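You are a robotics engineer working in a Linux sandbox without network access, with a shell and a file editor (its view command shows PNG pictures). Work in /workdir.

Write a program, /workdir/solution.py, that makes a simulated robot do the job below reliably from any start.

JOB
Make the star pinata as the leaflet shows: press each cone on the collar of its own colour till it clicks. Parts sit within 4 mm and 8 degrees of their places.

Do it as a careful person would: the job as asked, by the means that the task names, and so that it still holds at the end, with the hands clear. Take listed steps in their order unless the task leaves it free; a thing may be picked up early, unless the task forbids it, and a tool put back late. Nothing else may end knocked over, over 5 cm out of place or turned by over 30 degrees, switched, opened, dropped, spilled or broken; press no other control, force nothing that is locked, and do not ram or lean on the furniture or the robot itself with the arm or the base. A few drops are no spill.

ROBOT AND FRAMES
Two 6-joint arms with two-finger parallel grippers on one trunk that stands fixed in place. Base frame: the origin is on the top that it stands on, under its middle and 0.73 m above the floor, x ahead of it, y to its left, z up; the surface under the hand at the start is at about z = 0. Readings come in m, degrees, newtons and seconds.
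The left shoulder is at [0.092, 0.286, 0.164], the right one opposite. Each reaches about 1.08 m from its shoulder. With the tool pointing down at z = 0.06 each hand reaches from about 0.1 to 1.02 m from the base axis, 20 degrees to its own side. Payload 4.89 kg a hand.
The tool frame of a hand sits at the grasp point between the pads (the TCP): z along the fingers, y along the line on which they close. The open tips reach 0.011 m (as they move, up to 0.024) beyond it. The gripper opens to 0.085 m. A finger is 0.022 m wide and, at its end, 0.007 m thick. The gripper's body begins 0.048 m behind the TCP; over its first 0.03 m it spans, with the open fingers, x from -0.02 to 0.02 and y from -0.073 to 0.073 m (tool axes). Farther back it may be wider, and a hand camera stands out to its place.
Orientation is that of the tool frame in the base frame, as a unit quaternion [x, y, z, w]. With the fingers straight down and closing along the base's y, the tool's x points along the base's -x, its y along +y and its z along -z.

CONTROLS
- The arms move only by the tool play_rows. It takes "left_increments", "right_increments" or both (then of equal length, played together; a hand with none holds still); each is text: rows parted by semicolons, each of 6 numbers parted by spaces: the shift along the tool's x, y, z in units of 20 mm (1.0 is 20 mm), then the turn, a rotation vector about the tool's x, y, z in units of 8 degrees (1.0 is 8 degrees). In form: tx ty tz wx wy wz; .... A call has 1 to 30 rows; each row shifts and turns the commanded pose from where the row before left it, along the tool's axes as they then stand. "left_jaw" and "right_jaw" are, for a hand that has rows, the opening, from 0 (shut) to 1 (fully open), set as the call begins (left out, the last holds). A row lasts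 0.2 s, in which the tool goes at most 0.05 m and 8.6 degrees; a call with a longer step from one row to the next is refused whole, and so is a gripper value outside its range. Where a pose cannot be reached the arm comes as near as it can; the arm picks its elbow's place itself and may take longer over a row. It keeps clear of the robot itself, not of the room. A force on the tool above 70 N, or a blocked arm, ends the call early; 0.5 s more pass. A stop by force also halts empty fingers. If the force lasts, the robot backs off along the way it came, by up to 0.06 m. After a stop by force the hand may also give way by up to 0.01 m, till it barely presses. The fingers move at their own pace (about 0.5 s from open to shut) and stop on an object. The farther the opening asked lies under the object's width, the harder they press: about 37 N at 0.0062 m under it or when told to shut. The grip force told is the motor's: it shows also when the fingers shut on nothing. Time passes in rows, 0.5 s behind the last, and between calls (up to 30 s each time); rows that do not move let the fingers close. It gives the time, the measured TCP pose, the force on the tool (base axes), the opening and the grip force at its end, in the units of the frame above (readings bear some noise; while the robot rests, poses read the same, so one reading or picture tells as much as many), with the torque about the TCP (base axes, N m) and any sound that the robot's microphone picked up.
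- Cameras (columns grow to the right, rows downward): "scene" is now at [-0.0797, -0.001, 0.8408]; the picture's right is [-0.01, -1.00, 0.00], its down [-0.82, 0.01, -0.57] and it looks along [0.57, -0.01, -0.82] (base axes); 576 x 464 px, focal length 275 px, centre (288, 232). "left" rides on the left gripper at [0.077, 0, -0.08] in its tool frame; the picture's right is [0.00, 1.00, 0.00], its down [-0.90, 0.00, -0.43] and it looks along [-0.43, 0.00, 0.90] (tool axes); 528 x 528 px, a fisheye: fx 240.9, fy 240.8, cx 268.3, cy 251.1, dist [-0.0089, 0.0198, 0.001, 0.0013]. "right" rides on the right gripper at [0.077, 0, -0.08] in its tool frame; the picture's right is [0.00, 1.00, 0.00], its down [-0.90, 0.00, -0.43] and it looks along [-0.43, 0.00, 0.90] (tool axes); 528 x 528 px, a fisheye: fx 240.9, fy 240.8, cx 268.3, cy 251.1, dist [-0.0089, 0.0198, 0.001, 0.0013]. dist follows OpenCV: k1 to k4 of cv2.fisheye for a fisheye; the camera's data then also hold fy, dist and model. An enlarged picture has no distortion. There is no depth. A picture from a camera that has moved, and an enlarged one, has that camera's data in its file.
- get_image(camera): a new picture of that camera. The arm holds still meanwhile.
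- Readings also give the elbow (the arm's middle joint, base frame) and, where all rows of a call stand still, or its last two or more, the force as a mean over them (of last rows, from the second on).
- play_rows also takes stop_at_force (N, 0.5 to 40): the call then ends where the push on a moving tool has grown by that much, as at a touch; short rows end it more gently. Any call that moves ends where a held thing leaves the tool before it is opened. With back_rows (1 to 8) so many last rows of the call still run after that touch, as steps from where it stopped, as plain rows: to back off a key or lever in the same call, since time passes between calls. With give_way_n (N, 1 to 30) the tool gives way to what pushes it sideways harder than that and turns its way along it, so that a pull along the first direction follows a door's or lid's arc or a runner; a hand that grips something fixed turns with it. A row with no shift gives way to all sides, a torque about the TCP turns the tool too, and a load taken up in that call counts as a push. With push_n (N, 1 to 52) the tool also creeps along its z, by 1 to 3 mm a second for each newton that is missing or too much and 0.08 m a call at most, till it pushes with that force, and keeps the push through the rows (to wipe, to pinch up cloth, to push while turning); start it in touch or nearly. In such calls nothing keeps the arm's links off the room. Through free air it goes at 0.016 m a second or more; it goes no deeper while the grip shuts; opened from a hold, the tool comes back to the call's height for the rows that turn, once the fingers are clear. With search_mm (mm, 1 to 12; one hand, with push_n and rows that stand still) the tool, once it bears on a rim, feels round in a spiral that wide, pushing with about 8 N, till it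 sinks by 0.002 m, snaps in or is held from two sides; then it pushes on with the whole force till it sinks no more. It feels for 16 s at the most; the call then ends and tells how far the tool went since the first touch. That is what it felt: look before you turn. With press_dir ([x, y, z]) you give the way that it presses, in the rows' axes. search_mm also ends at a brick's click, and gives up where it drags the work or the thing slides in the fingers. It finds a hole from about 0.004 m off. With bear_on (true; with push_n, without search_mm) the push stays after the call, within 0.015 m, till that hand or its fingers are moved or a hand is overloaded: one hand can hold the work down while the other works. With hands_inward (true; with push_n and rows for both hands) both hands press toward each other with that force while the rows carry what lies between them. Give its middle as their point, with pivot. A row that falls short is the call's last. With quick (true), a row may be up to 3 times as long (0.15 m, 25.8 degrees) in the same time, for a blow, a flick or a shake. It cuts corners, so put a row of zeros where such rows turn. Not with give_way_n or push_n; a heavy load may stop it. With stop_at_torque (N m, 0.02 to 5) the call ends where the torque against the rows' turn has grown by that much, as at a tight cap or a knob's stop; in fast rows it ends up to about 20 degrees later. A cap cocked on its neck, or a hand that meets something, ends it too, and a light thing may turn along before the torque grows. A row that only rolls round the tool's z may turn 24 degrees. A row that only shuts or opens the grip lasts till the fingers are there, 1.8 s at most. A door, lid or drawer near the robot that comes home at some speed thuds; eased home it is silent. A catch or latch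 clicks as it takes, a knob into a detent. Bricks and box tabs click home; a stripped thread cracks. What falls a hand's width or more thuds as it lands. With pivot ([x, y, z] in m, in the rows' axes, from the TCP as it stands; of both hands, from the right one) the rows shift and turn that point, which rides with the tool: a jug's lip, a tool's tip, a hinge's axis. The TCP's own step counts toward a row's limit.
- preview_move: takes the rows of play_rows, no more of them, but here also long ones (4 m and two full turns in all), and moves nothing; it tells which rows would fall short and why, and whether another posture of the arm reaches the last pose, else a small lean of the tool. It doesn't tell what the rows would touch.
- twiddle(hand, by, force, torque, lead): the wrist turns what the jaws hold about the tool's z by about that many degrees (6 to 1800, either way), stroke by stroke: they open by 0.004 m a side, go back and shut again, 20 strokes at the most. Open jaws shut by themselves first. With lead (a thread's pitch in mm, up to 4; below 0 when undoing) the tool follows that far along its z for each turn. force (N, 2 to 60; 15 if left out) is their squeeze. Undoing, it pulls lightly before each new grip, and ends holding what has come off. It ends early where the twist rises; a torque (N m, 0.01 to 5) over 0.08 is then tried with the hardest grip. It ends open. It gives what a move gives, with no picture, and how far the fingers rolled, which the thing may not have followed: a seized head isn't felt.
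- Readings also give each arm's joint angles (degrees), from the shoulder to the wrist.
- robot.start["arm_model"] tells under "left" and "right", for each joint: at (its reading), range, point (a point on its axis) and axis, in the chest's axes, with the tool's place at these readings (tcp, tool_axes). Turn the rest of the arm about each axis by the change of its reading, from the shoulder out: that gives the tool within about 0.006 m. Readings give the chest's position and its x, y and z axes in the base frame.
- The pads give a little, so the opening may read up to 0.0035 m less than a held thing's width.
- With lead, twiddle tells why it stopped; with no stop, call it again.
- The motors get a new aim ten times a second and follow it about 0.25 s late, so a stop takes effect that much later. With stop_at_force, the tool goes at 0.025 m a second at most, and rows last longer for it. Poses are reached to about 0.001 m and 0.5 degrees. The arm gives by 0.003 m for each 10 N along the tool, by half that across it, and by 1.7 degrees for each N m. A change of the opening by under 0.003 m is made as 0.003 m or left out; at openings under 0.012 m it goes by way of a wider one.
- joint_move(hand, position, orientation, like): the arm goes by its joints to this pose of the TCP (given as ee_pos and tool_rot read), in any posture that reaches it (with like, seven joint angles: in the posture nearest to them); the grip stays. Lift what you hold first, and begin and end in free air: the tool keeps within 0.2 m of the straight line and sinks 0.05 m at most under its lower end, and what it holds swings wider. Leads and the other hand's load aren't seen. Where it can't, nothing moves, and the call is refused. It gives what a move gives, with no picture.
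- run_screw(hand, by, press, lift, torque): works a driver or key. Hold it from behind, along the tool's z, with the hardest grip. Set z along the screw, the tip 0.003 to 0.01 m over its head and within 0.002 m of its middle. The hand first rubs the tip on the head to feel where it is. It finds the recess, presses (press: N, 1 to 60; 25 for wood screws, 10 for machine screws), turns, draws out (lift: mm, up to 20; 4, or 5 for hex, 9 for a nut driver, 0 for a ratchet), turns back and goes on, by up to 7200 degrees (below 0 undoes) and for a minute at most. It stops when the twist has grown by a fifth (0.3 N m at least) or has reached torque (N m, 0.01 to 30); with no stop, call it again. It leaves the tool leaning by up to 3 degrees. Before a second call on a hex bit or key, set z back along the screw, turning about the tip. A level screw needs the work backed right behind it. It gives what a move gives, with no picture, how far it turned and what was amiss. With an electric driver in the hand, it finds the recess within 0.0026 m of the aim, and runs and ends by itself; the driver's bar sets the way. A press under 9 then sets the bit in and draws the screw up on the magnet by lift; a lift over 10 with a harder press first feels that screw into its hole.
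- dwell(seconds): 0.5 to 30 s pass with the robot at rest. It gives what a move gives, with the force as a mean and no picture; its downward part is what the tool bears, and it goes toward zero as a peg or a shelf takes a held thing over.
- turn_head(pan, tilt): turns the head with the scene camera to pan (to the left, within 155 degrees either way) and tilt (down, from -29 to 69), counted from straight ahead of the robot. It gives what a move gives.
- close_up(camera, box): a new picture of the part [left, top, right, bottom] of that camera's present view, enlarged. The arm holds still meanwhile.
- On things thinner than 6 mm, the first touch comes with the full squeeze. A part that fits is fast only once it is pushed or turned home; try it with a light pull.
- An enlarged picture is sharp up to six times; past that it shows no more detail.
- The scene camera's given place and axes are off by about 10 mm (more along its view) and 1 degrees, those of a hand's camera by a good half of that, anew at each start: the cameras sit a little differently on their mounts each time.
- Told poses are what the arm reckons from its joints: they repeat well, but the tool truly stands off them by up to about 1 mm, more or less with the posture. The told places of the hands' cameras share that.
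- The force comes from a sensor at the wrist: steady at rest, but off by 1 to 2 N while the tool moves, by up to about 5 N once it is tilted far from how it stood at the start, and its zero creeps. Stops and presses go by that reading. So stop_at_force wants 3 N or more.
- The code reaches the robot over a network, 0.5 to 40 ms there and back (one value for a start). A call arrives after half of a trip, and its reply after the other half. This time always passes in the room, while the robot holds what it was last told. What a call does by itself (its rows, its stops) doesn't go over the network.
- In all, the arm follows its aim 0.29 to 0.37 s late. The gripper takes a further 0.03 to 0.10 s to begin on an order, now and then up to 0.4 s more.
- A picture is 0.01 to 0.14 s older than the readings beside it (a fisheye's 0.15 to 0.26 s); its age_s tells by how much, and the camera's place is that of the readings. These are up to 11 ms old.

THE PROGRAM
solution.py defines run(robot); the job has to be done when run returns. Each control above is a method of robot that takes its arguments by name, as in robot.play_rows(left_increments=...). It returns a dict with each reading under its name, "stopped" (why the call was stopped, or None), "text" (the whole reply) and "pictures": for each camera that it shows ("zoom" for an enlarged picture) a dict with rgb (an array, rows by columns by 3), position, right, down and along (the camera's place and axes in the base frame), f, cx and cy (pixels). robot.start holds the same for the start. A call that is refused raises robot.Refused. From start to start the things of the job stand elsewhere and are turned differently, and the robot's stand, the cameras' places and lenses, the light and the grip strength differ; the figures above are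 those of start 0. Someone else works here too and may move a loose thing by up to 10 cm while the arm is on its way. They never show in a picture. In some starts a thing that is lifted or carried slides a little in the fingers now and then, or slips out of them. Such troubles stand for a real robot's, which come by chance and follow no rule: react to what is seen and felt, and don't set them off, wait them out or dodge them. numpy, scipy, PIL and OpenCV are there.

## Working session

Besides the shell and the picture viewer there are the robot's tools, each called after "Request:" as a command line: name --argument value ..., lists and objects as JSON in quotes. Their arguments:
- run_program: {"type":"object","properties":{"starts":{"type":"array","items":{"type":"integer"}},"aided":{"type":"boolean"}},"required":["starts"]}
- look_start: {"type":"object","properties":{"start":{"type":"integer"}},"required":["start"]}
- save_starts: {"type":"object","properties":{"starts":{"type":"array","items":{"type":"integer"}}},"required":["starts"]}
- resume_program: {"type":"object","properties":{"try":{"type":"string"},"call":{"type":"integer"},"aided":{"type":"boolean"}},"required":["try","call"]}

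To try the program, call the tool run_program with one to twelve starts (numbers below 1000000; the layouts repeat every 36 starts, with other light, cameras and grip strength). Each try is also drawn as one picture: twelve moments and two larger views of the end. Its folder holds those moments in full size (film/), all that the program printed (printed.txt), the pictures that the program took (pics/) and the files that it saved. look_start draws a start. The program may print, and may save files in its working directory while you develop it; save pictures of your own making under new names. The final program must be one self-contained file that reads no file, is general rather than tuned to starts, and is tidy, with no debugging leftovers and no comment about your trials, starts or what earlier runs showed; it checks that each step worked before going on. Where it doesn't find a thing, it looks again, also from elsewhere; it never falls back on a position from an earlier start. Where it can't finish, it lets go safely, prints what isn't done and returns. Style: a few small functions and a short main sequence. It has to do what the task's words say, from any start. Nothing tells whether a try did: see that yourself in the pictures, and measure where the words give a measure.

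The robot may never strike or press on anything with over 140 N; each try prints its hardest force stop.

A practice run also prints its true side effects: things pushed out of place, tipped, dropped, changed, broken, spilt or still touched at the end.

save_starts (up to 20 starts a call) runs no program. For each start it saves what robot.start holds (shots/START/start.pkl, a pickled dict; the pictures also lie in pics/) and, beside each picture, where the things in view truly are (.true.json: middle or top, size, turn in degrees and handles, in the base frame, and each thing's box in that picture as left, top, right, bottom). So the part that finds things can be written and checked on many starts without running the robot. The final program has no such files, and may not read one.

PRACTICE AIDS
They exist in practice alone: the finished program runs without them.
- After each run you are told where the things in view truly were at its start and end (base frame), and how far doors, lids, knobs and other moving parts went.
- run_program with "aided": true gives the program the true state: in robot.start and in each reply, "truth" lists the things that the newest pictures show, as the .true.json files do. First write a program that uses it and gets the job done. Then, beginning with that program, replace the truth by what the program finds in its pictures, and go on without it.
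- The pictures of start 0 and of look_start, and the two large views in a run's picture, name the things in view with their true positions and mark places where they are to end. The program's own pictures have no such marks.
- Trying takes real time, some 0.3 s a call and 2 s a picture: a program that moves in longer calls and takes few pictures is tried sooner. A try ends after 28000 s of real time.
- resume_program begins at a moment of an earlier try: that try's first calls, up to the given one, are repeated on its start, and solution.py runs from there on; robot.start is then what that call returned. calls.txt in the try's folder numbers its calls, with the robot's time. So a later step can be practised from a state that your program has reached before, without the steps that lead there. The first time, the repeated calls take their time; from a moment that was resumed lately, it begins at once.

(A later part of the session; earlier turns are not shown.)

```bash
cd /workdir && cat src/c_cell.py src/d_seeing.py
```

```text
# ---------------------------------------------------------------- the robot

DOWN = frame(pitch=180)    # fingers down, camera on the side of -x
MAST = grid([-0.03, 0.03], [-0.03, 0.03], np.arange(0, 0.9, 0.02))
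# Spheres (x, y, z, radius) in the tool's frame: camera, the box opposite, palm, knuckles.
GRIPPER = np.array([(0.075, 0, -0.09, 0.026), (-0.035, 0, -0.096, 0.022), (0, 0, -0.075, 0.026),
                    (0, 0.042, -0.06, 0.022), (0, -0.042, -0.06, 0.022)])
# Spheres that fill a cone: a wreath in its mouth, and a row along its axis.
HELD = np.vstack([np.c_[rings(profile((8, 19)), 8)[0], np.full(8, 0.009)],
                  [(x, 0, 0, radius + 0.001) for x, radius in CONE[6::3]]])


def arm_spheres(hand, tool):
    """Spheres that cover an arm, and a measure of its room to the limits of its joints."""
    side, axis = SIDE[hand], tool[:3, 2]
    base = np.array([0.06, 0.42 * side, 0.164])
    wrist = tool[:3, 3] - 0.242 * axis
    x, y, _ = wrist - base
    pan = np.arctan2(y, x) + side * np.arcsin(min(1, 0.134 / np.hypot(x, y)))
    out = np.array([np.cos(pan), np.sin(pan), 0])
    inward = side * np.cross(out, UP)
    link = unit(side * np.cross(inward, axis))
    knee = wrist - 0.1 * link
    ahead, above = (knee - base) @ out, (knee - base) @ UP
    span = np.hypot(ahead, above)
    rise = np.arctan2(above, ahead) + np.arccos(min(1, (0.027 + span ** 2) / (0.85 * span)))
    shoulder = base + 0.138 * inward
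    elbow = shoulder + 0.425 * (np.cos(rise) * out + np.sin(rise) * UP)
    chain = [shoulder, elbow, elbow - 0.131 * inward, knee - 0.127 * inward, knee, wrist,
             tool[:3, 3] - 0.125 * axis]
    centres = np.vstack([np.linspace(a, b, int(norm(b - a) / 0.03) + 2) for a, b in zip(chain, chain[1:])])
    roll = np.degrees(np.arccos(np.clip(-tool[:3, 0] @ link, -1, 1)))
    room = min(span - 0.19, 0.79 - span, np.hypot(x, y) - 0.16, (168 - roll) * 0.005)
    return np.c_[centres, np.full(len(centres), 0.048)], room


class Cell:
    """The robot, with what it knows about the things before it."""

    def __init__(self, robot):
        self.robot, self.reading, self.heard = robot, dict(robot.start), ''
        self.things, self.seated, self.held = {}, [], {}
        self.mounts = {camera: np.eye(4) for camera in robot.start['pictures']}
        self.first_tool = {hand: self.tool(hand) for hand in SIDE}

    def tool(self, hand):
        pose = frame(self.reading[hand + '_ee_pos'])
        pose[:3, :3] = Rotation.from_quat(self.reading[hand + '_tool_rot']).as_matrix()
        return pose

    def force(self, hand):
        return np.array(self.reading[hand + '_force'])

    def opening(self, hand):
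        return self.reading[hand + '_gripper_width']

    def surface(self, name):
        return placed(self.things[name], surface_of(name, self.seated))

    def photo(self, camera, points=None):
        """A new picture: the whole view, or the part with these points, enlarged."""
        if points is None:
            return Picture(self.robot.get_image(camera=camera)['pictures'][camera], self.mounts[camera])
        first = Picture(self.robot.start['pictures'][camera], self.mounts[camera])
        if camera in SIDE:
            points = placed(self.first_tool[camera] @ inv(self.tool(camera)), points)
        pixels = first.pixels(points).clip(20, np.array(first.hsv.shape[1::-1]) - 20)
        box = np.r_[pixels.min(0) - 12, pixels.max(0) + 12].astype(int).tolist()
        return Picture(self.robot.close_up(camera=camera, box=box)['pictures']['zoom'], self.mounts[camera])

    def play(self, hand, path=(), opening=None, **options):
        """Leads a hand through these poses and lets it settle. Tells why it stopped, if it did."""
        poses = [self.tool(hand), *path]
        steps = [inv(a) @ b for a, b in zip(poses, poses[1:])] + [np.eye(4)] * 2
        rows = [np.r_[s[:3, 3] / 0.02, Rotation.from_matrix(s[:3, :3]).as_rotvec(degrees=True) / 8]
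                for s in steps]
        if opening is not None:
            options[hand + '_jaw'] = float(np.clip(opening / 0.085, 0, 1))
        for part in np.array_split(rows, (len(rows) + 29) // 30):
            options[hand + '_increments'] = '; '.join(' '.join(f'{v:.4f}' for v in row) for row in part)
            reply = self.robot.play_rows(**options)
            self.reading.update(reply)
            self.heard += str(reply.get('heard') or '')
            if reply['stopped']:
                break
        return reply['stopped']

    def follow(self, hand, path, opening=None):
        stopped = self.play(hand, path, opening)
        distance, angle = apart(self.tool(hand), path[-1])
        if stopped or distance > 0.008 or angle > 4:
            raise Trouble(f'the {hand} hand did not get there ({stopped or "out of reach"})')

    def move(self, hand, goal, step=0.02):
        self.follow(hand, line(self.tool(hand), goal, step))

    def shift(self, hand, by, step=0.02):
        return self.play(hand, line(self.tool(hand), moved(self.tool(hand), by), step))

    def feel(self, hand, goal):
        """Goes to the goal gently, ending at a touch. Tells how far short it stayed."""
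        self.play(hand, line(self.tool(hand), goal, 0.005), stop_at_force=6)
        return apart(self.tool(hand), goal)[0]

    def clearance(self, hand, opening=None, without=()):
        """A function that tells how far the arm stays from everything over some tool poses."""
        carried = [name for name, _ in self.held.values()]
        names = set(self.things) - {'board', *without, *carried}
        tree = cKDTree(np.vstack([MAST] + [self.surface(name) for name in names]))
        other, _ = arm_spheres(OTHER[hand], self.tool(OTHER[hand]))
        other = np.vstack([other, np.c_[placed(self.tool(OTHER[hand]), GRIPPER[:, :3]), GRIPPER[:, 3]]])
        half = (opening or self.opening(hand)) / 2 + 0.006
        local = np.vstack([GRIPPER, grid([0], [-half, half], [0.01, -0.01, -0.03], [0.011])])
        if hand in self.held:
            local = np.vstack([local, np.c_[placed(self.held[hand][1], HELD[:, :3]), HELD[:, 3]]])

        def at(tool):
            arm, room = arm_spheres(hand, tool)
            spheres = np.vstack([arm, np.c_[placed(tool, local[:, :3]), local[:, 3]]])
            centres, radii = spheres[:, :3], spheres[:, 3]
            gaps = np.minimum(tree.query(centres)[0], (cdist(centres, other[:, :3]) - other[:, 3]).min(1))
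            over_board = (centres[:, 2] - radii - BOARD_TOP)[:len(arm) + len(GRIPPER)]
            return min(room, (gaps - radii).min(), over_board.min())
        return lambda *tools: min(map(at, tools))

    def travel(self, hand, goal, opening=None):
        """Goes up, across and down to the goal, as low as is safe."""
        start, clear, best = self.tool(hand), self.clearance(hand, opening), (np.inf,)
        step = 0.02 if hand in self.held else 0.035
        for rise, long_way in product((0, 0.025, 0.05, 0.08, 0.12, 0.17), (False, True)):
            detour = 0.001 * rise + 0.0001 * long_way
            if detour < best[0]:
                top = max(start[2, 3], goal[2, 3]) + rise
                up, over = [moved(pose, (top - pose[2, 3]) * UP) for pose in (start, goal)]
                path = line(start, up, step) + line(up, over, step, long_way) + line(over, goal, step)
                gaps = np.array([clear(pose) for pose in path])
                risk = (np.maximum(0.02 - gaps, 0) ** 2).sum()
                best = min(best, (detour + risk, gaps.min(), path), key=lambda route: route[0])
        if best[1] < min(0, clear(start)) - 0.008:
            raise Trouble(f'the {hand} hand has no clear way')
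        self.follow(hand, best[2], opening)


def choose(options, clearance, enough=0.015):
    """The first option with enough clearance, or else the one with the most."""
    return max(options, key=lambda option: min(clearance(option), enough))


# ---------------------------------------------------------------- finding things

# Where each kind of thing may be: the middle, and the spans in x, y and yaw.
RANGE = dict(board=(frame((0.52, 0, BOARD_TOP)), (0.12, 0.2, 6)),
             leaflet=(frame((0.2, 0, 0)), (0.1, 0.24, 24)),
             ball=(frame((0.53, 0, BALL_HEIGHT)), (0.22, 0.34, 180)),
             cone=(frame((0.5, 0, 0.033)), (0.3, 0.66, 180)))
# How far a guess may be off, as fit takes it.
STANDING = (0.01, 0.01, 0.002, 0.5, 0.5, 8)
LYING = (0.01, 0.01, 0.006, 0, 5, 10)
AFAR = (0.01, 0.01, 0.0005, 0, 0.5, 10)
GRIPPED = (0.008, 0.003, 0.006, 0, 10, 3)
NUDGED = (0.004, 0.004, 0.001, 0.3, 0.3, 2)
UNKNOWN = (0.01, 0.01, 0.01, 3, 3, 8)
COLLAR_ENDS = np.array([placed(seat, np.array([-0.027, 0, 0])) for seat in SEAT.values()])
MOUTH_VIEW = grid([-0.1, 0.035], [-0.04, 0.04], [0])


def spot(cell, picture, name, near=None, spread=None):
    """The pose of a thing in a picture, or None. With near, only that close to where it was."""
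    guess, spans = RANGE.get(name, RANGE['cone'])
    if near and name not in ('board', 'leaflet'):
        guess, spans = cell.things[name], (near, near, 180)
    pose, score = search(picture, marks_of(name, cell.seated), guess, spans)
    if score < 0.4 or name in ('board', 'leaflet'):
        return pose if score > 0.5 else None
    guesses = [pose] if name == 'ball' else [pose @ frame(yaw=yaw, pitch=2) for yaw in (0, 180)]
    spread = spread or (STANDING if name == 'ball' else AFAR)
    pose, share = max((fit(picture, parts_of(name, cell.seated), guess, spread) for guess in guesses),
                      key=lambda pair: pair[1])
    return pose if share > 0.5 else None


def hide_ball(cell, picture):
    """Blanks the ball and its collars, so that they are not taken for cones."""
    picture.blank(placed(cell.things['ball'], 0.078 * unit(grid(*[(-1, -0.4, 0.4, 1)] * 3))))
    for seat in SEAT.values():
        picture.blank(placed(cell.things['ball'] @ seat, rings(profile((-8, 29), (30, 19))).reshape(-1, 3)))


def spot_all(cell, picture, names):
    """Notes where this picture shows the things. Returns the names that it does not show."""
    missing = []
    for name in names:
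        if name in ORDER and 'ball' in cell.things:
            hide_ball(cell, picture)
        pose = spot(cell, picture, name, 0.024) if name in cell.things else None
        pose = spot(cell, picture, name) if pose is None else pose
        if pose is None:
            missing.append(name)
        else:
            cell.things[name] = pose
    return missing


def survey(cell):
    """Finds the ball and the loose cones from above, and from the hands if need be."""
    names = ['board', 'ball'] + [colour for colour in ORDER if colour not in cell.seated]
    table = placed(cell.things['board'], grid([-0.24, 0.24], [-0.55, 0.55], [0]))
    names = spot_all(cell, cell.photo('scene', table), names)
    for camera in ('left', 'right', 'scene'):
        if names:
            names = spot_all(cell, cell.photo(camera), names)
    return names


def look_at(cell, hand, name):
    """Measures a thing from close by. Tells whether it is still where it was thought to be."""
    before = cell.things[name]
    extent = placed(before, grid([-0.08, 0.095], [-0.06, 0.06], [0]))
    picture = cell.photo(hand, cell.surface(name) if name == 'ball' else extent)
    if name != 'ball':
        hide_ball(cell, picture)
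    pose = spot(cell, picture, name, 0.036, STANDING if name == 'ball' else LYING)
    if pose is not None:
        cell.things[name] = pose
    elif spot_all(cell, cell.photo(hand), [name]):
        raise Trouble(f'the {name} one is not in sight')
    distance, angle = apart(before, cell.things[name])
    return pose is not None and distance < 0.015 and angle < 12


def view_of_ball(cell, hand, turn):
    """A clear pose that shows the hand's camera the ball, with the wrist turned this far."""
    ball = cell.things['ball'][:3, 3]
    bearing = np.degrees(np.arctan2(ball[1] - 0.42 * SIDE[hand], ball[0]))
    views = [frame(ball, bearing + swing, -tilt) @ frame(yaw=turn) @ DOWN @ frame((-0.02, 0, -distance))
             for tilt, swing, distance in product((0, 15, 30, 45), (0, -30, 30), (0.17, 0.21))]
    return choose(views, cell.clearance(hand), 0.04)


def sight_ball(cell, camera):
    """The camera's told pose, and the collars' places in the camera's frame."""
    picture = cell.photo(camera, cell.things['ball'][:3, 3] + 0.14 * unit(grid(*[(-1, 0, 1)] * 3)))
    pose = spot(cell, picture, 'ball', 0.06, UNKNOWN)
    if pose is None:
        raise Trouble('the ball is not in sight')
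    return camera, picture.pose, placed(inv(picture.pose) @ pose, COLLAR_ENDS)


def calibrate(cell):
    """Works out how each camera really sits, from several views of the ball."""
    cameras, sightings = list(cell.mounts), [sight_ball(cell, 'scene')]
    for hand in SIDE:
        rest(cell, OTHER[hand])
        for turn in (-80, 0, 80):
            cell.travel(hand, view_of_ball(cell, hand, turn * SIDE[hand]), 0.085)
            sightings.append(sight_ball(cell, hand))

    def unpack(values):
        errors = values[3:].reshape(3, 2, 3) * [[0.008], [1]]
        ball = moved(cell.things['ball'], [*values[:2] / 100, BALL_HEIGHT - cell.things['ball'][2, 3]],
                     values[2] * UP)
        return frame(ball[:3, 3], heading(ball)), {c: moved(np.eye(4), *e) for c, e in zip(cameras, errors)}

    def gaps(values):
        ball, errors = unpack(values)
        return np.ravel([placed(told @ errors[camera], seen) - placed(ball, COLLAR_ENDS)
                         for camera, told, seen in sightings])

    values = least_squares(lambda v: np.r_[gaps(v) / 0.002, v[3:]], np.zeros(21)).x
    if gaps(values).std() > 0.002:
        raise Trouble('the views of the ball disagree')
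    cell.things['ball'], errors = unpack(values)
    cell.mounts = {camera: cell.mounts[camera] @ errors[camera] for camera in cameras}
```

```bash
cd /workdir && cat src/e_steps.py
```

```text
# ---------------------------------------------------------------- handling things

# The grip for pressing: the fingers lean toward the tip, so the camera sees mouth and collar.
GRIP = frame(pitch=30) @ DOWN
OPEN = 0.066
GAP = 0.042    # how far from its seat a cone is lined up


def raised(pose, by=0.07):
    return moved(pose, by * UP)


def workplace(cell):
    """Where the ball is worked on: between the cradles, in line with a gap between them."""
    return cell.things['board'][:3, 3] + [0.075, 0, BALL_HEIGHT - BOARD_TOP]


def nearer_hand(cell, name):
    return 'left' if cell.things[name][1, 3] > workplace(cell)[1] else 'right'


def rest(cell, hand):
    """Takes a hand out of the way, above its own side."""
    side = SIDE[hand]
    poses = [frame((x, y * side, 0.26), 90 * side, lean) @ DOWN
             for lean, y, x in product((30, 0), (0.38, 0.33, 0.43), (0.54, 0.46, 0.6))]
    goal = choose(poses, cell.clearance(hand), 0.025)
    if apart(cell.tool(hand), goal)[0] > 0.01:
        cell.travel(hand, goal)


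def grasp(cell, hand, grip, width, leeway=0.004):
    """Lowers the open hand to a grip and closes it, no harder than needed, on a thing this wide."""
    cell.move(hand, moved(grip, -0.04 * grip[:3, 2] if grip[2, 3] > 0.2 else 0.04 * UP))
    short = cell.feel(hand, grip)
    if short > leeway:
        raise Trouble(f'the {hand} hand met something')
    if short > 0.002:
        cell.shift(hand, 0.005 * UP)
    for squeeze in (0.007, 0.011, 0.015):
        cell.play(hand, [cell.tool(hand)] * 2, max(0, width - squeeze))
        if cell.reading[hand + '_gripper_force'] > 15:
            break
    if not width / 2 < cell.opening(hand) < width + 0.012 or cell.reading[hand + '_gripper_force'] < 10:
        raise Trouble(f'the {hand} hand has no grip')


def let_go(cell, hand, way=UP):
    """Opens the hand and draws it clear."""
    cell.play(hand, [cell.tool(hand)] * 2, max(OPEN, cell.opening(hand)))
    cell.held.pop(hand, None)
    cell.shift(hand, 0.07 * way)


def relax(cell, hand, idle):
    """Gives way until the hand no longer presses."""
    for _ in range(8):
        load = cell.force(hand) - idle
        if norm(load) < 3:
            return
        cell.shift(hand, load * 0.0003)


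def carry_leaflet(cell, goal):
    """Takes the leaflet stand by its top edge and slides it to the goal."""
    def clearance(option):
        hand, grip = option
        at, to = cell.things['leaflet'] @ grip, goal @ grip
        return min(around[hand](at, at @ back), free[hand](*line(at, to, 0.04), to @ back))

    back = frame((0, 0, -0.06))
    grips = [FACE @ frame((-0.003, along, FACE_HEIGHT - 0.012), roll=lean) @ frame(yaw=yaw) @ DOWN
             for along, lean, yaw in product((0, -0.05, 0.05, -0.1, 0.1, -0.15, 0.15),
                                             (0, -20, 20, -40, 40), (90, -90))]
    around = {hand: cell.clearance(hand, 0.085) for hand in SIDE}
    free = {hand: cell.clearance(hand, 0.085, ['leaflet']) for hand in SIDE}
    hand, grip = choose([(hand, grip) for grip in grips for hand in SIDE], clearance)
    cell.travel(hand, cell.things['leaflet'] @ grip @ back, 0.085)
    grasp(cell, hand, cell.things['leaflet'] @ grip, 0.005)
    cell.move(hand, raised(cell.tool(hand), 0.003))
    cell.move(hand, raised(goal @ grip, 0.003), 0.008)
    cell.move(hand, goal @ grip)
    cell.things['leaflet'] = goal
    let_go(cell, hand, -cell.tool(hand)[:3, 2])
    rest(cell, hand)


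def place_leaflet(cell, goal):
    """Gets the leaflet stand to the goal, unless it stands there."""
    if spot_all(cell, cell.photo('scene'), ['leaflet']):
        raise Trouble('the leaflet is not in sight')
    distance, angle = apart(cell.things['leaflet'], goal)
    if distance > 0.012 or angle > 5:
        carry_leaflet(cell, goal)
        spot_all(cell, cell.photo('scene'), ['leaflet'])
        if apart(cell.things['leaflet'], goal)[0] > 0.015:
            raise Trouble('the leaflet did not follow')


def leaflet_in_way(cell):
    """Whether an arm would brush the leaflet stand at the far cradles or at the ball."""
    places = [(hand, workplace(cell) + [x, y * side, z]) for hand, side in SIDE.items()
              for x, y, z in ((0.045, 0.28, -0.03), (0, 0.1, 0), (0, 0.2, 0))]
    arms = np.vstack([arm_spheres(hand, frame(at, 90 * SIDE[hand]) @ GRIP)[0] for hand, at in places])
    return (cdist(arms[:, :3], cell.surface('leaflet')).min(1) - arms[:, 3]).min() < 0.015


def best_grip(cell, hand, colour, grips):
    """The first of these grips on a loose cone that is clear, and its clearance."""
    cone, clear = levelled(cell.things[colour]), cell.clearance(hand, OPEN, [colour])

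    def clearance(grip):
        return clear(*[raised(cone @ grip, by) for by in (0, 0.035, 0.07)])
    grip = choose(grips, clearance, 0.008)
    return grip, clearance(grip)


def measure_held(cell, hand, picture):
    """Notes how the cone lies in the fingers."""
    colour, in_hand = cell.held[hand]
    pose, share = fit(picture, parts_of(colour, ()), cell.tool(hand) @ in_hand, GRIPPED)
    if share < 0.3:
        raise Trouble(f'the {colour} cone is not in the hand as it should be')
    cell.held[hand] = colour, inv(cell.tool(hand)) @ pose


def pick_up(cell, hand, colour, grips):
    """Takes a loose cone with the best of these grips and lifts it clear."""
    for _ in range(4):
        grip, _ = best_grip(cell, hand, colour, grips)
        cell.travel(hand, raised(levelled(cell.things[colour]) @ grip), OPEN)
        if look_at(cell, hand, colour):
            break
    else:
        raise Trouble(f'the {colour} cone does not keep still')
    cone = levelled(cell.things[colour])
    grasp(cell, hand, cone @ grip, 0.0365 - 0.38 * grip[0, 3], leeway=0.014)
    tool = cell.tool(hand)
    cell.held[hand] = colour, inv(tool) @ cone
    # A cone that reaches into another's mouth is drawn out along its axis first.
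    clear, axis = cell.clearance(hand), unit(cone[:3, 0] * [1, 1, 0])
    ways = [moved(tool, slide * axis + 0.003 * UP) for slide in (0, -0.02, 0.02, -0.04, 0.04)]
    way = choose(ways, lambda way: clear(*line(way, raised(way, 0.05), 0.01)), 0.003)
    cell.follow(hand, line(tool, way, 0.01) + line(way, raised(way, 0.05), 0.01))
    measure_held(cell, hand, cell.photo(hand, placed(cell.tool(hand) @ cell.held[hand][1], MOUTH_VIEW)))


def put_aside(cell, hand):
    """Lays the held cone on the table beside the board, where it is easy to take again."""
    colour, in_hand = cell.held[hand]
    board, clear = cell.things['board'][:3, 3] * [1, 1, 0], cell.clearance(hand, OPEN)
    places = [frame(board + [x, y * SIDE[hand], 0.02], yaw, 10)
              for y, x, yaw in product((0.435, 0.5), (0.07, 0.02, -0.04, -0.09), (0, -25, 25))]
    place = choose(places, lambda place: clear(place @ inv(in_hand), place @ GRIP))
    cell.travel(hand, raised(place @ inv(in_hand), 0.03))
    cell.feel(hand, raised(place @ inv(in_hand), -0.004))
    cell.things[colour] = cell.tool(hand) @ in_hand
    let_go(cell, hand)


def move_aside(cell, colour):
    """Takes a cone by any grip that is clear, and lays it beside the board."""
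    grips = [frame((along, 0, 0), pitch=lean) @ frame(yaw=yaw) @ DOWN for along, lean, yaw
             in product((0, -0.012, 0.012), (30, 10, -10, -30, 45, -45), (0, 180))]
    near = nearer_hand(cell, colour)
    hand = choose([near, OTHER[near]], lambda hand: best_grip(cell, hand, colour, grips)[1], 0.002)
    pick_up(cell, hand, colour, grips)
    put_aside(cell, hand)
    rest(cell, hand)


def turn_ball(cell, hand, goal):
    """Takes the ball by its top collar and sets it to the goal."""
    def ends(yaw):
        grip = frame((0, 0, 0.087), yaw) @ DOWN
        ball = frame(cell.things['ball'][:3, 3], heading(cell.things['ball']))
        return ball @ grip, goal @ grip

    for _ in range(3):
        clear = cell.clearance(hand, OPEN, ['ball'])
        yaw = choose(range(0, 360, 20), lambda yaw: clear(*line(*ends(yaw), 0.04)), 0.05)
        cell.travel(hand, raised(ends(yaw)[0], 0.09), OPEN)
        if look_at(cell, hand, 'ball'):
            break
    else:
        raise Trouble('the ball does not keep still')
    start, end = ends(yaw)
    grasp(cell, hand, start, 0.043)
    lift = 0.005 if apart(start, end)[0] > 0.015 else 0
    up = raised(start, lift + end[2, 3] - start[2, 3])
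    there = moved(up, (end - up)[:3, 3] * [1, 1, 0])
    cell.follow(hand, line(start, up, 0.005) + line(up, there, 0.012)
                + line(there, raised(end, lift), 0.012) + [end])
    cell.things['ball'] = goal
    let_go(cell, hand)


def hold_ball(cell, hand, colour):
    """Turns the collar of this colour toward the other hand and grips the ball opposite it."""
    goal = frame(workplace(cell), -90 * SIDE[hand] - BEARING[colour])
    opposite = next(c for c in BEARING if BEARING[c] == (BEARING[colour] + 180) % 360)
    inward, width = (0.019, 0.044) if opposite in cell.seated else (0.036, 0.044)
    grip = SEAT[opposite] @ frame((-inward, 0, 0)) @ GRIP

    def in_place():
        distance, angle = apart(cell.things['ball'], goal)
        return distance < 0.01 and angle < 4

    for _ in range(3):
        if not in_place():
            turn_ball(cell, hand, goal)
        cell.travel(hand, raised(cell.things['ball'] @ grip, 0.1), OPEN)
        if look_at(cell, hand, 'ball') and in_place():
            return grasp(cell, hand, cell.things['ball'] @ grip, width)
    raise Trouble('the ball does not stay in place')


def line_up(cell, hand, roll):
    """Brings the held cone before its collar, until a picture shows both on one axis."""
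    colour = cell.held[hand][0]
    before = SEAT[colour] @ frame((GAP, 0, 0), roll=roll)
    cell.travel(hand, cell.things['ball'] @ before @ inv(cell.held[hand][1]))
    for _ in range(3):
        picture = cell.photo(hand, placed(cell.things['ball'] @ before, MOUTH_VIEW))
        measure_held(cell, hand, picture)
        ball, share = fit(picture, [(colour, SEAT[colour], FLANK)], cell.things['ball'], NUDGED)
        if share < 0.3:
            raise Trouble(f'the {colour} collar is not before the cone')
        cell.things['ball'] = ball
        goal = ball @ before @ inv(cell.held[hand][1])
        distance, angle = apart(cell.tool(hand), goal)
        cell.move(hand, goal, 0.005)
        if distance < 0.004 and angle < 4:
            return


def push_home(cell, hand):
    """Pushes the lined-up cone onto its collar. Tells whether it clicked."""
    outward = (cell.things['ball'] @ SEAT[cell.held[hand][0]])[:3, 0]
    start, idle, cell.heard = cell.tool(hand), cell.force(hand), ''
    on_collar = cell.feel(hand, moved(start, -GAP * outward)) < 0.02
    for _ in range(20 * on_collar):
        load = cell.force(hand) - idle
        if 'snap' in cell.heard or load @ outward > 55:
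            break
        sideways = load - (load @ outward) * outward
        cell.shift(hand, 0.0001 * sideways - 0.0025 * outward)
    relax(cell, hand, idle)
    if 'snap' not in cell.heard:
        cell.move(hand, start, 0.005)
    return 'snap' in cell.heard


def check_seat(cell, hand, colour):
    """Looks whether a cone sits on its collar as it should."""
    seat = cell.things['ball'] @ SEAT[colour]
    picture = cell.photo(hand, np.vstack([cell.surface('ball'), placed(seat, rings(CONE)[-1])]))
    ball, _ = fit(picture, parts_of('ball', cell.seated + [colour]), cell.things['ball'], STANDING)
    cone, share = fit(picture, parts_of(colour, ()), ball @ SEAT[colour], GRIPPED)
    distance, angle = apart(cone, ball @ SEAT[colour])
    if share < 0.3 or distance > 0.004 or angle > 8:
        raise Trouble(f'the {colour} cone does not sit right')
    cell.things['ball'] = ball
    cell.seated.append(colour)
    del cell.things[colour]


def clear_the_way(cell, colour):
    """Moves aside the cones that the turning star would sweep, or that hinder a grip."""
    for name in reversed([name for name in ORDER if name in cell.things]):
        points = cell.surface(name) - workplace(cell)
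        swept = norm(points[:, :2], axis=1).min() < STAR_RADIUS
        on_board = name == 'pink' and abs(points[:, 1]).mean() < 0.4
        hindered = name == colour and best_grip(cell, nearer_hand(cell, name), name, [GRIP])[1] < -0.003
        if swept or on_board or hindered:
            move_aside(cell, name)


def fit_cone(cell, colour):
    """Presses one cone onto its collar."""
    if colour in survey(cell):
        raise Trouble(f'the {colour} cone is nowhere to be seen')
    clear_the_way(cell, colour)
    hand, roll = nearer_hand(cell, colour), 0
    if colour != 'pink':
        hold_ball(cell, OTHER[hand], colour)
    pick_up(cell, hand, colour, [GRIP])
    if colour == 'pink':
        seat, clear = cell.things['ball'] @ SEAT[colour] @ frame((GAP, 0, 0)), cell.clearance(hand, None, ['ball'])
        roll = choose(range(0, 360, 15), lambda r: clear(seat @ frame(roll=r) @ GRIP), 0.06)
    for _ in range(3):
        line_up(cell, hand, roll)
        if push_home(cell, hand):
            break
    else:
        raise Trouble(f'the {colour} cone does not click')
    let_go(cell, hand, UP if colour != 'pink' else -cell.tool(hand)[:3, 2])
    check_seat(cell, hand, colour)
    if colour != 'pink':
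        let_go(cell, OTHER[hand])
    for hand in SIDE:
        rest(cell, hand)


def get_ready(cell):
    """Finds everything and calibrates the cameras."""
    if spot_all(cell, cell.photo('scene'), ['board', 'leaflet']) or 'ball' in survey(cell):
        raise Trouble('the board, the leaflet or the ball is not in sight')
    calibrate(cell)
    rest(cell, 'right')
    spot_all(cell, cell.photo('scene'), ['board', 'leaflet'])


def recover(cell):
    """Frees both hands after a step went wrong, and takes them out of the way."""
    for hand in SIDE:
        if hand in cell.held and cell.reading[hand + '_gripper_force'] > 10:
            put_aside(cell, hand)
        elif cell.tool(hand)[2, 3] < 0.2 or cell.opening(hand) < 0.06:
            let_go(cell, hand)
    for hand in SIDE:
        rest(cell, hand)


def attempt(cell, step, *arguments):
    """Tries a step several times. Tells whether it worked."""
    for _ in range(4):
        try:
            step(cell, *arguments)
            return True
        except (Trouble, cell.robot.Refused) as trouble:
            print('Trouble:', trouble)
            recover(cell)
    return False


def run(robot):
    cell = Cell(robot)
    if attempt(cell, get_ready):
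        home = cell.things['leaflet']
        if leaflet_in_way(cell):
            attempt(cell, place_leaflet, frame((0.19, 0, 0)))
        for colour in ORDER:
            if not attempt(cell, fit_cone, colour):
                break
        if not attempt(cell, place_leaflet, home):
            print('Not done: the leaflet is not back in its place.')
    missing = [colour for colour in ORDER if colour not in cell.seated]
    print('Not done: ' + ', '.join(missing) if missing else 'The star is complete.')
```

```bash
cd /workdir && cat dev/hooks.py dev/ed.py dev/ev.py dev/show.py dev/refit.py dev/rp.py dev/fake.py
```

```text
# ================================================================ development hooks
import sys, pickle, time, traceback
_log=open('debug.txt','w'); _rec=[]; _S=dict(truth={},n=0,cell=None)
def L(*a): print('%5.0f'%_S['cell'].reading['t'],*a,file=_log,flush=True)
def _f(v,k=1000,d=1): return '('+','.join('%.*f'%(d,x*k) for x in np.ravel(v))+')'
class _Proxy:
    def __init__(s,r): s._r=r; s.start=r.start; s.Refused=r.Refused
    def __getattr__(s,n):
        def call(**k):
            o=getattr(s._r,n)(**k); _S['n']+=1
            if o.get('truth'): _S['truth']={t['name'].replace(' cone','').replace('pinata ',''):t for t in o['truth']}
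            x={k2:v for k2,v in o.items() if not any(k2.startswith(p) for p in ['left_','right_','chest','head ','head','pictures','stopped','text','truth']) and k2!='t' and 'allow' not in k2 and v!=''}
            if o.get('heard'): x['heard']=o['heard']
            if o['stopped'] or (x and x!=_S.get('x')): L('   #%d'%_S['n'],o['stopped'],x)
            _S['x']=x
            return o
        return call
_photo=Cell.photo
def photo(self,camera,points=None):
    p=_photo(self,camera,points); p.idx=len(_rec); p.who=sys._getframe(1).f_code.co_name
    _rec.append(dict(who=p.who,camera=camera,data={k:v for k,v in p.data.items() if k!='rgb'},mount=self.mounts[camera],truth=_S['truth'],things=dict(self.things),seated=list(self.seated),held=dict(self.held),tool={h:self.tool(h) for h in SIDE},fits=[],call=_S['n']))
    return p
Cell.photo=photo
def _err(name,pose):
    t=_S['truth'].get(name)
    if not t: return ''
    if name in ORDER:
        e=placed(pose,np.array([0.0104,0,0]))-t['centre']
        return 'err%s tilt %.1f/%s'%(_f(e),np.degrees(np.arccos(pose[2,0])),t.get('tilt'))
    return 'err%s yaw %.1f'%(_f((pose[:3,3]-t['centre'])[:3 if name=='ball' else 2]),wrapped(heading(pose)-t['yaw']+(0 if name=='ball' else 90)))
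_fit=fit
def fit(picture,parts,guess,spread):
    pose,share=_fit(picture,parts,guess,spread); name=parts[0][0] if len(parts)==1 and parts[0][2] is FOIL else 'ball'
    _rec[picture.idx]['fits'].append((name,[(c,s,sh is FOIL) for c,s,sh in parts],guess,spread,pose,share))
    if sys._getframe(1).f_code.co_name not in('spot','<genexpr>','<listcomp>'):
        d=inv(guess)@pose
        L('  fit p%d'%picture.idx,picture.who,name,'%.2f'%share,'moved',_f(d[:3,3]),_f(Rotation.from_matrix(d[:3,:3]).as_rotvec(degrees=True),1),_err(name,pose))
    return pose,share
_spot=spot
def spot(cell,picture,name,*a,**k):
    pose=_spot(cell,picture,name,*a,**k); sh=[round(float(f[5]),2) for f in _rec[picture.idx]['fits'] if f[0]==name]
    if picture.who!='survey' or pose is None or name=='pink' and not cell.seated: L('  spot p%d'%picture.idx,picture.who,name,sh,None if pose is None else _f(pose[:3,3],1000,0)+' %.0f '%heading(pose)+_err(name,pose))
    return pose
spot.__name__='spot'
def _trace(n):
    f=globals()[n]
    def g(cell,*a,**k):
        L(n,*[x for x in a if isinstance(x,str)],'#%d'%_S['n'])
        try: r=f(cell,*a,**k)
        except Trouble as t: L('  TROUBLE in',n,t); raise
        if n=='grasp': L('  width',cell.opening(a[0]),cell.reading[a[0]+'_gripper_force'],'off',_f(cell.tool(a[0])[:3,3]-a[1][:3,3]),'F',cell.force(a[0]))
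        if n=='calibrate':
            for c,m in cell.mounts.items(): L('  mount',c,_f(m[:3,3]),_f(Rotation.from_matrix(m[:3,:3]).as_rotvec(degrees=True),1,2))
            L('  ball',_err('ball',cell.things['ball']))
        return r
    globals()[n]=g
for _n in ['calibrate','grasp','carry_leaflet','pick_up','put_aside','turn_ball','hold_ball','line_up','push_home','check_seat','fit_cone','recover']: _trace(_n)
_shift=Cell.shift
def shift(self,hand,by,step=0.02):
    r=_shift(self,hand,by,step); who=sys._getframe(1).f_code.co_name
    if who in('push_home','relax'): L('   ',who,_f(self.tool(hand)[:3,3]),'F',self.force(hand),'other',self.force(OTHER[hand]),'w',self.opening(hand),self.reading[hand+'_gripper_force'])
    return r
Cell.shift=shift
_init=Cell.__init__
def init(self,robot): _init(self,robot); _S['cell']=self
Cell.__init__=init
_run=run
def run(robot):
    t0=time.time()
    try: _run(_Proxy(robot))
    except Exception: L(traceback.format_exc()); raise
    finally:
        L('END calls',_S['n'],'pictures',len(_rec),'real %.0f'%(time.time()-t0)); pickle.dump(_rec,open('rec.pkl','wb'))
import glob
def sub(old,new,count=1):
    hits=[f for f in sorted(glob.glob('/workdir/src/*.py')) if old in open(f).read()]
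    assert len(hits)==1,(hits,old)
    s=open(hits[0]).read(); assert count!=1 or s.count(old)==1,(s.count(old),old)
    open(hits[0],'w').write(s.replace(old,new))
def fn(name,new):
    """replace a top-level def or a method"""
    import re
    for f in sorted(glob.glob('/workdir/src/*.py')):
        s=open(f).read(); m=re.search(r'^( *)def %s\('%name,s,re.M)
        if m:
            ind=len(m.group(1)); lines=s[m.start():].split('\n'); n=1
            while n<len(lines) and (not lines[n].strip() or len(lines[n])-len(lines[n].lstrip())>ind): n+=1
            while not lines[n-1].strip(): n-=1
            open(f,'w').write(s[:m.start()]+new.strip('\n')+'\n'+'\n'.join(lines[n:])); return
    raise KeyError(name)
import sys, json, pickle, time, os
src=open('src/a_shapes.py').read()+open('src/b_vision.py').read()
exec(src)
from PIL import Image
def truth(i):
    T={}
    for c in ['scene','left','right']:
        for t in json.load(open(f'shots/{i}/pics/000_{c}.true.json'))['things']: T[t['name'].replace(' cone','').replace('pinata ','')]=t
    return T
def draw(pic,items,scale=1):
    im=np.ascontiguousarray(pic.data['rgb']).copy()
    if scale!=1: im=cv2.resize(im,None,fx=scale,fy=scale,interpolation=cv2.INTER_CUBIC)
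    dot=lambda p,c: cv2.circle(im,tuple(int(v) for v in np.round((p+0.5)*scale-0.5).clip(-9,9999)),1,c,-1)
    for name,pose,seated in items:
        if name in('leaflet','board'):
            for col,P,w in marks_of(name,()):
                if w>0:
                    for p in pic.pixels(placed(pose,P)): dot(p,(255,0,0) if col!='table' else (0,255,0))
            continue
        try: pts,px,n,real=find_edges(pic,parts_of(name,seated),pose,0.002)
        except Trouble: continue
        for p,q,r in zip(pic.pixels(placed(pose,pts)),px,real):
            dot(p,(255,255,255) if r else (0,0,0))
            if r and norm(p-q)>1: dot(q,(0,255,255))
    return im
import glob
def records(run):
    d=glob.glob('runs/%s*'%run)[0]; R=pickle.load(open(d+'/rec.pkl','rb'))
    fs=[f for f in sorted(glob.glob(d+'/pics/*.png'),key=lambda f:int(os.path.basename(f).split('_')[0])) if not os.path.basename(f).startswith('000')]
    assert len(fs)==len(R),(len(fs),len(R))
    for r,f in zip(R,fs): r['file']=f
    return R
def pic_of(r): return Picture({**r['data'],'rgb':np.array(Image.open(r['file']).convert('RGB'))},r['mount'])
def sheet(ims,cols,size=640,out='m.png'):
    W=Image.new('RGB',(cols*size,size*((len(ims)+cols-1)//cols)))
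    for i,m in enumerate(ims):
        m=Image.fromarray(m); k=size/max(m.size); W.paste(m.resize((int(m.size[0]*k),int(m.size[1]*k)),Image.LANCZOS),(size*(i%cols),size*(i//cols)))
    W.save(out)
def drawfits(r,scale=2):
    pic=pic_of(r); im=cv2.resize(pic.data['rgb'],None,fx=scale,fy=scale,interpolation=cv2.INTER_CUBIC)
    dot=lambda p,c: cv2.circle(im,tuple(int(v) for v in np.round((p+0.5)*scale-0.5).clip(-9,9999)),2,c,-1)
    best={}
    for f in r['fits']:
        if f[0] not in best or f[5]>best[f[0]][5]: best[f[0]]=f
    for name,parts,guess,spread,pose,share in best.values():
        pts,px,n,real=find_edges(pic,[(c,s,FOIL if foil else COLLAR) for c,s,foil in parts],pose,0.003)[:4]
        for p,q,ok in zip(pic.pixels(placed(pose,pts)),px,real):
            dot(p,(255,255,255) if ok else (0,0,0))
            if ok and norm(p-q)>1: dot(q,(0,255,255))
    cv2.putText(im,'%s %s'%(os.path.basename(r['file']),r['who']),(5,30),0,1,(255,255,0),2)
    return im
exec(open('dev/ev.py').read())
R=records(sys.argv[1]); ids=[int(a) for a in sys.argv[2:]]
sheet([drawfits(R[i]) for i in ids],2 if len(ids)<=4 else 3,800 if len(ids)<=4 else 560)
exec(open('dev/ev.py').read()); exec(open('src/c_cell.py').read()); exec(open('src/d_seeing.py').read())
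def err(name,pose,T):
    t=T.get(name)
    if not t: return np.full(5,np.nan)
    if name in ORDER: return np.r_[1000*(placed(pose,np.array([0.0104,0,0]))-t['centre']),np.degrees(np.arccos(pose[2,0]))-t.get('tilt',90),0]
    return np.r_[1000*(pose[:3,3]-t['centre']),0,wrapped(heading(pose)-t['yaw'])]
def refit(r):
    pic=pic_of(r); best={}
    for k,(name,parts,guess,spread,pose,share) in enumerate(r['fits']):
        p,s=fit(pic,[(c,se,FOIL if f else COLLAR) for c,se,f in parts],guess,spread); r['fits'][k]=(name,parts,guess,spread,p,s)
        best.setdefault(name,[]).append((s,p))
    return {n:(sorted(v,key=lambda a:-a[0])) for n,v in best.items()}
if __name__=='__main__':
    R=records(sys.argv[1]); ids=[int(a) for a in sys.argv[2:]]
    for i in ids:
        for n,v in refit(R[i]).items(): print(i,R[i]['who'],n,[round(float(s),2) for s,_ in v],err(n,v[0][1],R[i]['truth']).round(1),round(heading(v[0][1])))
    sheet([drawfits(R[i]) for i in ids[:4]],2,800)
exec(open('dev/ev.py').read()); exec(''.join(open(f).read() for f in sorted(glob.glob('src/[c-e]_*.py'))))
def cell_at(r):
    class Rb: start=pickle.load(open('shots/26/start.pkl','rb'))
    c=Cell(Rb); c.things=dict(r['things']); c.held=dict(r['held']); c.seated=list(r['seated'])
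    for h in SIDE: c.reading[h+'_ee_pos']=r['tool'][h][:3,3]; c.reading[h+'_tool_rot']=Rotation.from_matrix(r['tool'][h][:3,:3]).as_quat(); c.reading[h+'_gripper_width']=0.04
    return c
"""kinematic dry run with true poses: prints clearances of the whole sequence"""
import sys, json, pickle, time, glob
exec(''.join(open(f).read() for f in sorted(glob.glob('src/[a-e]_*.py'))))
class Fake:
    class Refused(Exception): pass
    def __init__(s,i): s.start=pickle.load(open(f'shots/{i}/start.pkl','rb'))
log=[]
def play(self,hand,path=(),opening=None,**o):
    if len(path):
        self.reading[hand+'_ee_pos']=path[-1][:3,3]; self.reading[hand+'_tool_rot']=Rotation.from_matrix(path[-1][:3,:3]).as_quat()
    if opening is not None: self.reading[hand+'_gripper_width']=opening+0.005; self.reading[hand+'_gripper_force']=20
    self.heard+='snap'; self.rows=getattr(self,'rows',0)+len(path)+4.5
Cell.play=play; Cell.photo=lambda *a:None
_tr=Cell.travel
def travel(self,hand,goal,opening=None):
    clear=self.clearance(hand,opening); f=self.follow
    def follow(h,path,op=None):
        c=clear(*path)
        if c<0.006: log.append('%s:%s %.0f/%.0f'%(sys._getframe(3).f_code.co_name,hand[0],c*1000,clear(goal)*1000))
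        f(h,path,op)
    self.follow=follow
    try: _tr(self,hand,goal,opening)
    finally: del self.follow
Cell.travel=travel
_ch=choose
def choose(options,clearance,enough=0.015):
    o=_ch(options,clearance,enough); c=clearance(o); n=sys._getframe(1).f_code.co_name
    if c<min(enough,0.008) or n=='carry_leaflet': log.append('%s? %.0f'%(n,c*1000))
    return o
look_at=lambda *a:True
measure_held=lambda *a:None
survey=lambda c:[]
_spot_all=spot_all
def fit(p,parts,g,s): return g,1
for i in map(int,sys.argv[1:]):
    log.clear(); r=Fake(i); cell=Cell(r); t0=time.time()
    cell.things=pickle.load(open('dev/layouts.pkl','rb'))[i]
    try:
        for hand in SIDE:
            rest(cell,OTHER[hand])
            for turn in (-80,0,80): cell.travel(hand,view_of_ball(cell,hand,turn*SIDE[hand]),0.085)
        rest(cell,'right'); home=cell.things['leaflet']; w=leaflet_in_way(cell)
        if w: carry_leaflet(cell,frame((0.19,0,0)))
        for c in ORDER: log.append('['+c[0]+']'); fit_cone(cell,c)
        if w: carry_leaflet(cell,home)
    except Trouble as t: log.append('TROUBLE %s'%t)
    print(i,'%.0fs cpu %.0fs sim'%(time.time()-t0,cell.rows*0.2),' '.join(log),flush=True)
```

```bash
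cd /workdir && ls runs && cat runs/015*/debug.txt | head -120; ls runs/015*; cat runs/015*/printed.txt | head -40
```

```text
002_start1
004_start0
005_start26
006_start26
007_start26
008_start26
009_start26
010_start26
011_start26
012_start1
013_start26
014_start26
015_start26
    0   spot p0 get_ready board [] (553,40,9) -1 err(18.0,-12.0) yaw -0.8
    0   spot p0 get_ready leaflet [] (223,-6,0) 2 err(23.0,-4.0) yaw -0.5
    0   spot p1 survey pink [0.73, 0.41] (457,103,33) -43 err(20.9,-17.3,5.6) tilt 92.2/98
    0 calibrate #2
    0   spot p2 sight_ball ball [0.92] (600,-7,70) -23 err(15.1,-14.8,2.1) yaw -0.7
   16   spot p3 sight_ball ball [0.86] (590,14,77) -22 err(4.5,5.9,8.9) yaw 0.4
   20   spot p4 sight_ball ball [0.91] (581,13,77) -22 err(-4.3,4.7,9.3) yaw 0.4
   24   spot p5 sight_ball ball [0.88] (580,4,78) -22 err(-4.7,-4.2,9.7) yaw 0.5
   36   spot p6 sight_ball ball [0.83] (581,9,79) -22 err(-4.2,1.4,10.5) yaw 0.0
   40   spot p7 sight_ball ball [0.85] (587,14,78) -22 err(1.8,6.0,10.2) yaw 0.0
   44   spot p8 sight_ball ball [0.84] (592,9,78) -22 err(7.2,0.7,10.1) yaw -0.0
   44   mount scene (-4.4,6.5,-6.9) (-0.26,-0.68,-0.39)
   44   mount right (-5.5,-5.4,8.2) (0.56,0.22,0.02)
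   44   mount left (1.4,0.1,10.8) (-0.54,-0.57,0.13)
   44   ball err(1.2,0.1,0.0) yaw 0.1
   48   spot p9 get_ready board [] (538,55,9) -0 err(3.0,3.0) yaw -0.4
   48   spot p9 get_ready leaflet [] (208,0,0) 2 
   48 fit_cone blue #20
   48   spot p10 survey pink [0.72, 0.22] (441,114,33) -44 err(4.7,-5.9,5.5) tilt 92.2/98
   48 pick_up left pink #21
   56   spot p11 look_at pink [0.89, 0.37] (438,119,29) -40 err(1.4,-0.2,0.5) tilt 98.0/98
   56 grasp left #23
   62   width 0.036 21.0 off (1.0,-0.9,5.5) F [-0.1 -0.6 11.4]
   64   fit p12 pick_up pink 0.87 moved (0.7,0.2,-2.3) (0.0,0.2,-0.6) err(1.0,-0.5,-1.9) tilt 98.5/99
   64 put_aside left #28
   71    #30 stopped in row 9 (left hand): the force on the tool changed by as much as was asked; the commanded pose now lies on the row's line, as far along as the tool got {}
   82 hold_ball right blue #33
   82 turn_ball right #33
   87   spot p13 look_at ball [0.87] (586,8,69) -22 err(1.3,0.4,0.6) yaw 0.1
   87 grasp right #35
   93   width 0.0461 36.1 off (-1.0,-0.5,0.9) F [-0.8 -0.4  1.4]
  103   spot p14 look_at ball [0.87] (611,53,68) -30 err(1.4,0.0,0.1) yaw 0.2
  103 grasp right #43
  109   width 0.0455 33.3 off (0.0,-0.6,-0.3) F [1.8 1.5 0.6]
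  109 pick_up left blue #46
  112   spot p15 look_at blue [0.88, 0.32] (476,336,37) 90 err(1.0,0.9,-0.7) tilt 91.3/90
  112 grasp left #48
  118   width 0.036 21.4 off (-0.3,0.7,0.2) F [0.5 0.  0.5]
  120   fit p16 pick_up blue 0.90 moved (-0.3,-0.0,-1.3) (0.0,-3.0,0.7) err(0.8,0.4,-0.7) tilt 88.3/90
  120 line_up left #53
  125   fit p17 line_up blue 0.95 moved (0.1,-0.3,0.9) (-0.0,0.7,0.1) err(0.8,0.7,-0.2) tilt 91.1/92
  125   fit p17 line_up ball 0.73 moved (-1.9,1.9,0.2) (0.0,0.0,0.5) err(0.7,1.6,0.3) yaw -0.3
  126   fit p18 line_up blue 0.98 moved (0.4,0.2,0.2) (-0.0,0.4,0.0) err(1.0,0.9,-0.1) tilt 90.9/92
  126   fit p18 line_up ball 0.77 moved (-0.3,0.4,0.1) (0.0,0.0,0.0) err(0.7,2.2,0.4) yaw -0.3
  127 push_home left #58
  131     push_home (608.6,189.7,68.2) F [ 0.6  3.6 -1.1] other [ 1.8 -1.6  0.3] w 0.0364 24.1
  133     push_home (607.9,187.7,67.9) F [ 0.4  7.9 -1.2] other [ 1.4 -5.4  0.4] w 0.0364 24.1
  134     push_home (608.6,186.4,68.0) F [ 0.1 11.5 -1.1] other [ 1.5 -8.4  0.6] w 0.0364 23.6
  135     push_home (609.0,185.0,67.9) F [ 0.3 14.5 -0.8] other [  1.3 -11.9   0.5] w 0.0364 23.6
  136     push_home (609.4,183.9,67.9) F [-0.1 17.5 -0.8] other [  1.4 -14.9   0.9] w 0.0364 23.9
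  136    #65 None {'heard': 'snap'}
  138     push_home (609.3,182.5,68.0) F [-0.3 19.2 -1. ] other [  1.8 -17.    1.1] w 0.0364 23.7
  139     relax (608.5,184.6,67.5) F [ 0.2  9.2 -1.1] other [  1.8 -10.7   0.4] w 0.0364 23.4
  140     relax (608.7,186.4,67.0) F [ 0.1  4.3 -1.2] other [ 1.8 -5.4  0.3] w 0.0364 23.7
  141     relax (608.6,187.2,67.2) F [ 0.2  2.6 -2.3] other [ 1.7 -3.3  0.4] w 0.0364 23.7
  142     relax (608.5,187.6,66.9) F [ 0.4  1.4 -1.4] other [ 1.7 -2.4  0.5] w 0.0364 23.5
  146 check_seat left blue #71
  146   fit p19 check_seat ball 0.85 moved (1.2,-1.8,-1.0) (0.6,0.3,0.1) err(0.9,-0.1,-0.6) yaw -0.2
  146   fit p19 check_seat blue 1.00 moved (-0.8,0.1,-6.7) (-0.0,-0.1,-0.2) err(0.7,-0.4,-5.5) tilt 89.6/90
  146   TROUBLE in check_seat the blue cone does not sit right
  146   TROUBLE in fit_cone the blue cone does not sit right
  146 recover #72
  160 fit_cone blue #78
  160   spot p20 survey blue [] None
  160   spot p20 survey pink [0.61, 0.36] (617,473,18) 6 err(11.7,0.7,-0.6) tilt 92.2/98
  160 pick_up left blue #79
  165   spot p21 look_at blue [0.72, 0.13] (603,204,43) 91 err(-4.8,16.7,-23.5) tilt 89.4/90
  167   spot p22 look_at blue [0.4, 0.88] (609,205,37) 91 err(1.1,16.9,-29.7) tilt 90.7/90
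  167 grasp left #83
  176   TROUBLE in grasp the left hand has no grip
  176   TROUBLE in pick_up the left hand has no grip
  176   TROUBLE in fit_cone the left hand has no grip
  176 recover #88
  183 fit_cone blue #91
  183   spot p23 survey pink [0.7, 0.35] (617,471,18) 6 err(11.3,-0.5,-0.5) tilt 92.3/98
  183 pick_up left blue #92
  188   spot p24 look_at blue [0.72, 0.44] (606,203,46) 90 err(-4.1,16.2,-21.3) tilt 89.9/90
  190   spot p25 look_at blue [0.78, 0.43] (611,202,41) 90 err(1.2,15.5,-25.9) tilt 90.2/90
  190 grasp left #96
  199   TROUBLE in grasp the left hand has no grip
  199   TROUBLE in pick_up the left hand has no grip
  199   TROUBLE in fit_cone the left hand has no grip
  199 recover #101
  206 fit_cone blue #104
  206   spot p26 survey pink [0.72, 0.35] (617,471,18) 6 err(11.1,-0.6,-0.5) tilt 92.3/98
  206 pick_up left blue #105
  211   spot p27 look_at blue [0.41, 0.76] (608,204,44) 90 err(-3.1,17.0,-23.0) tilt 90.0/90
  212   spot p28 look_at blue [0.81, 0.43] (613,203,39) 90 err(1.8,16.7,-28.3) tilt 90.5/90
  212 grasp left #109
  222   TROUBLE in grasp the left hand has no grip
  222   TROUBLE in pick_up the left hand has no grip
  222   TROUBLE in fit_cone the left hand has no grip
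  222 recover #114
  228   spot p29 place_leaflet leaflet [] (208,0,0) 2 
  228 END calls 118 pictures 30 real 261
calls.txt
debug.txt
film
film.png
pics
printed.txt
rec.pkl
solution.py
Trouble: the blue cone does not sit right
Trouble: the left hand has no grip
Trouble: the left hand has no grip
Trouble: the left hand has no grip
Not done: blue, yellow, orange, red, purple, green, pink
```

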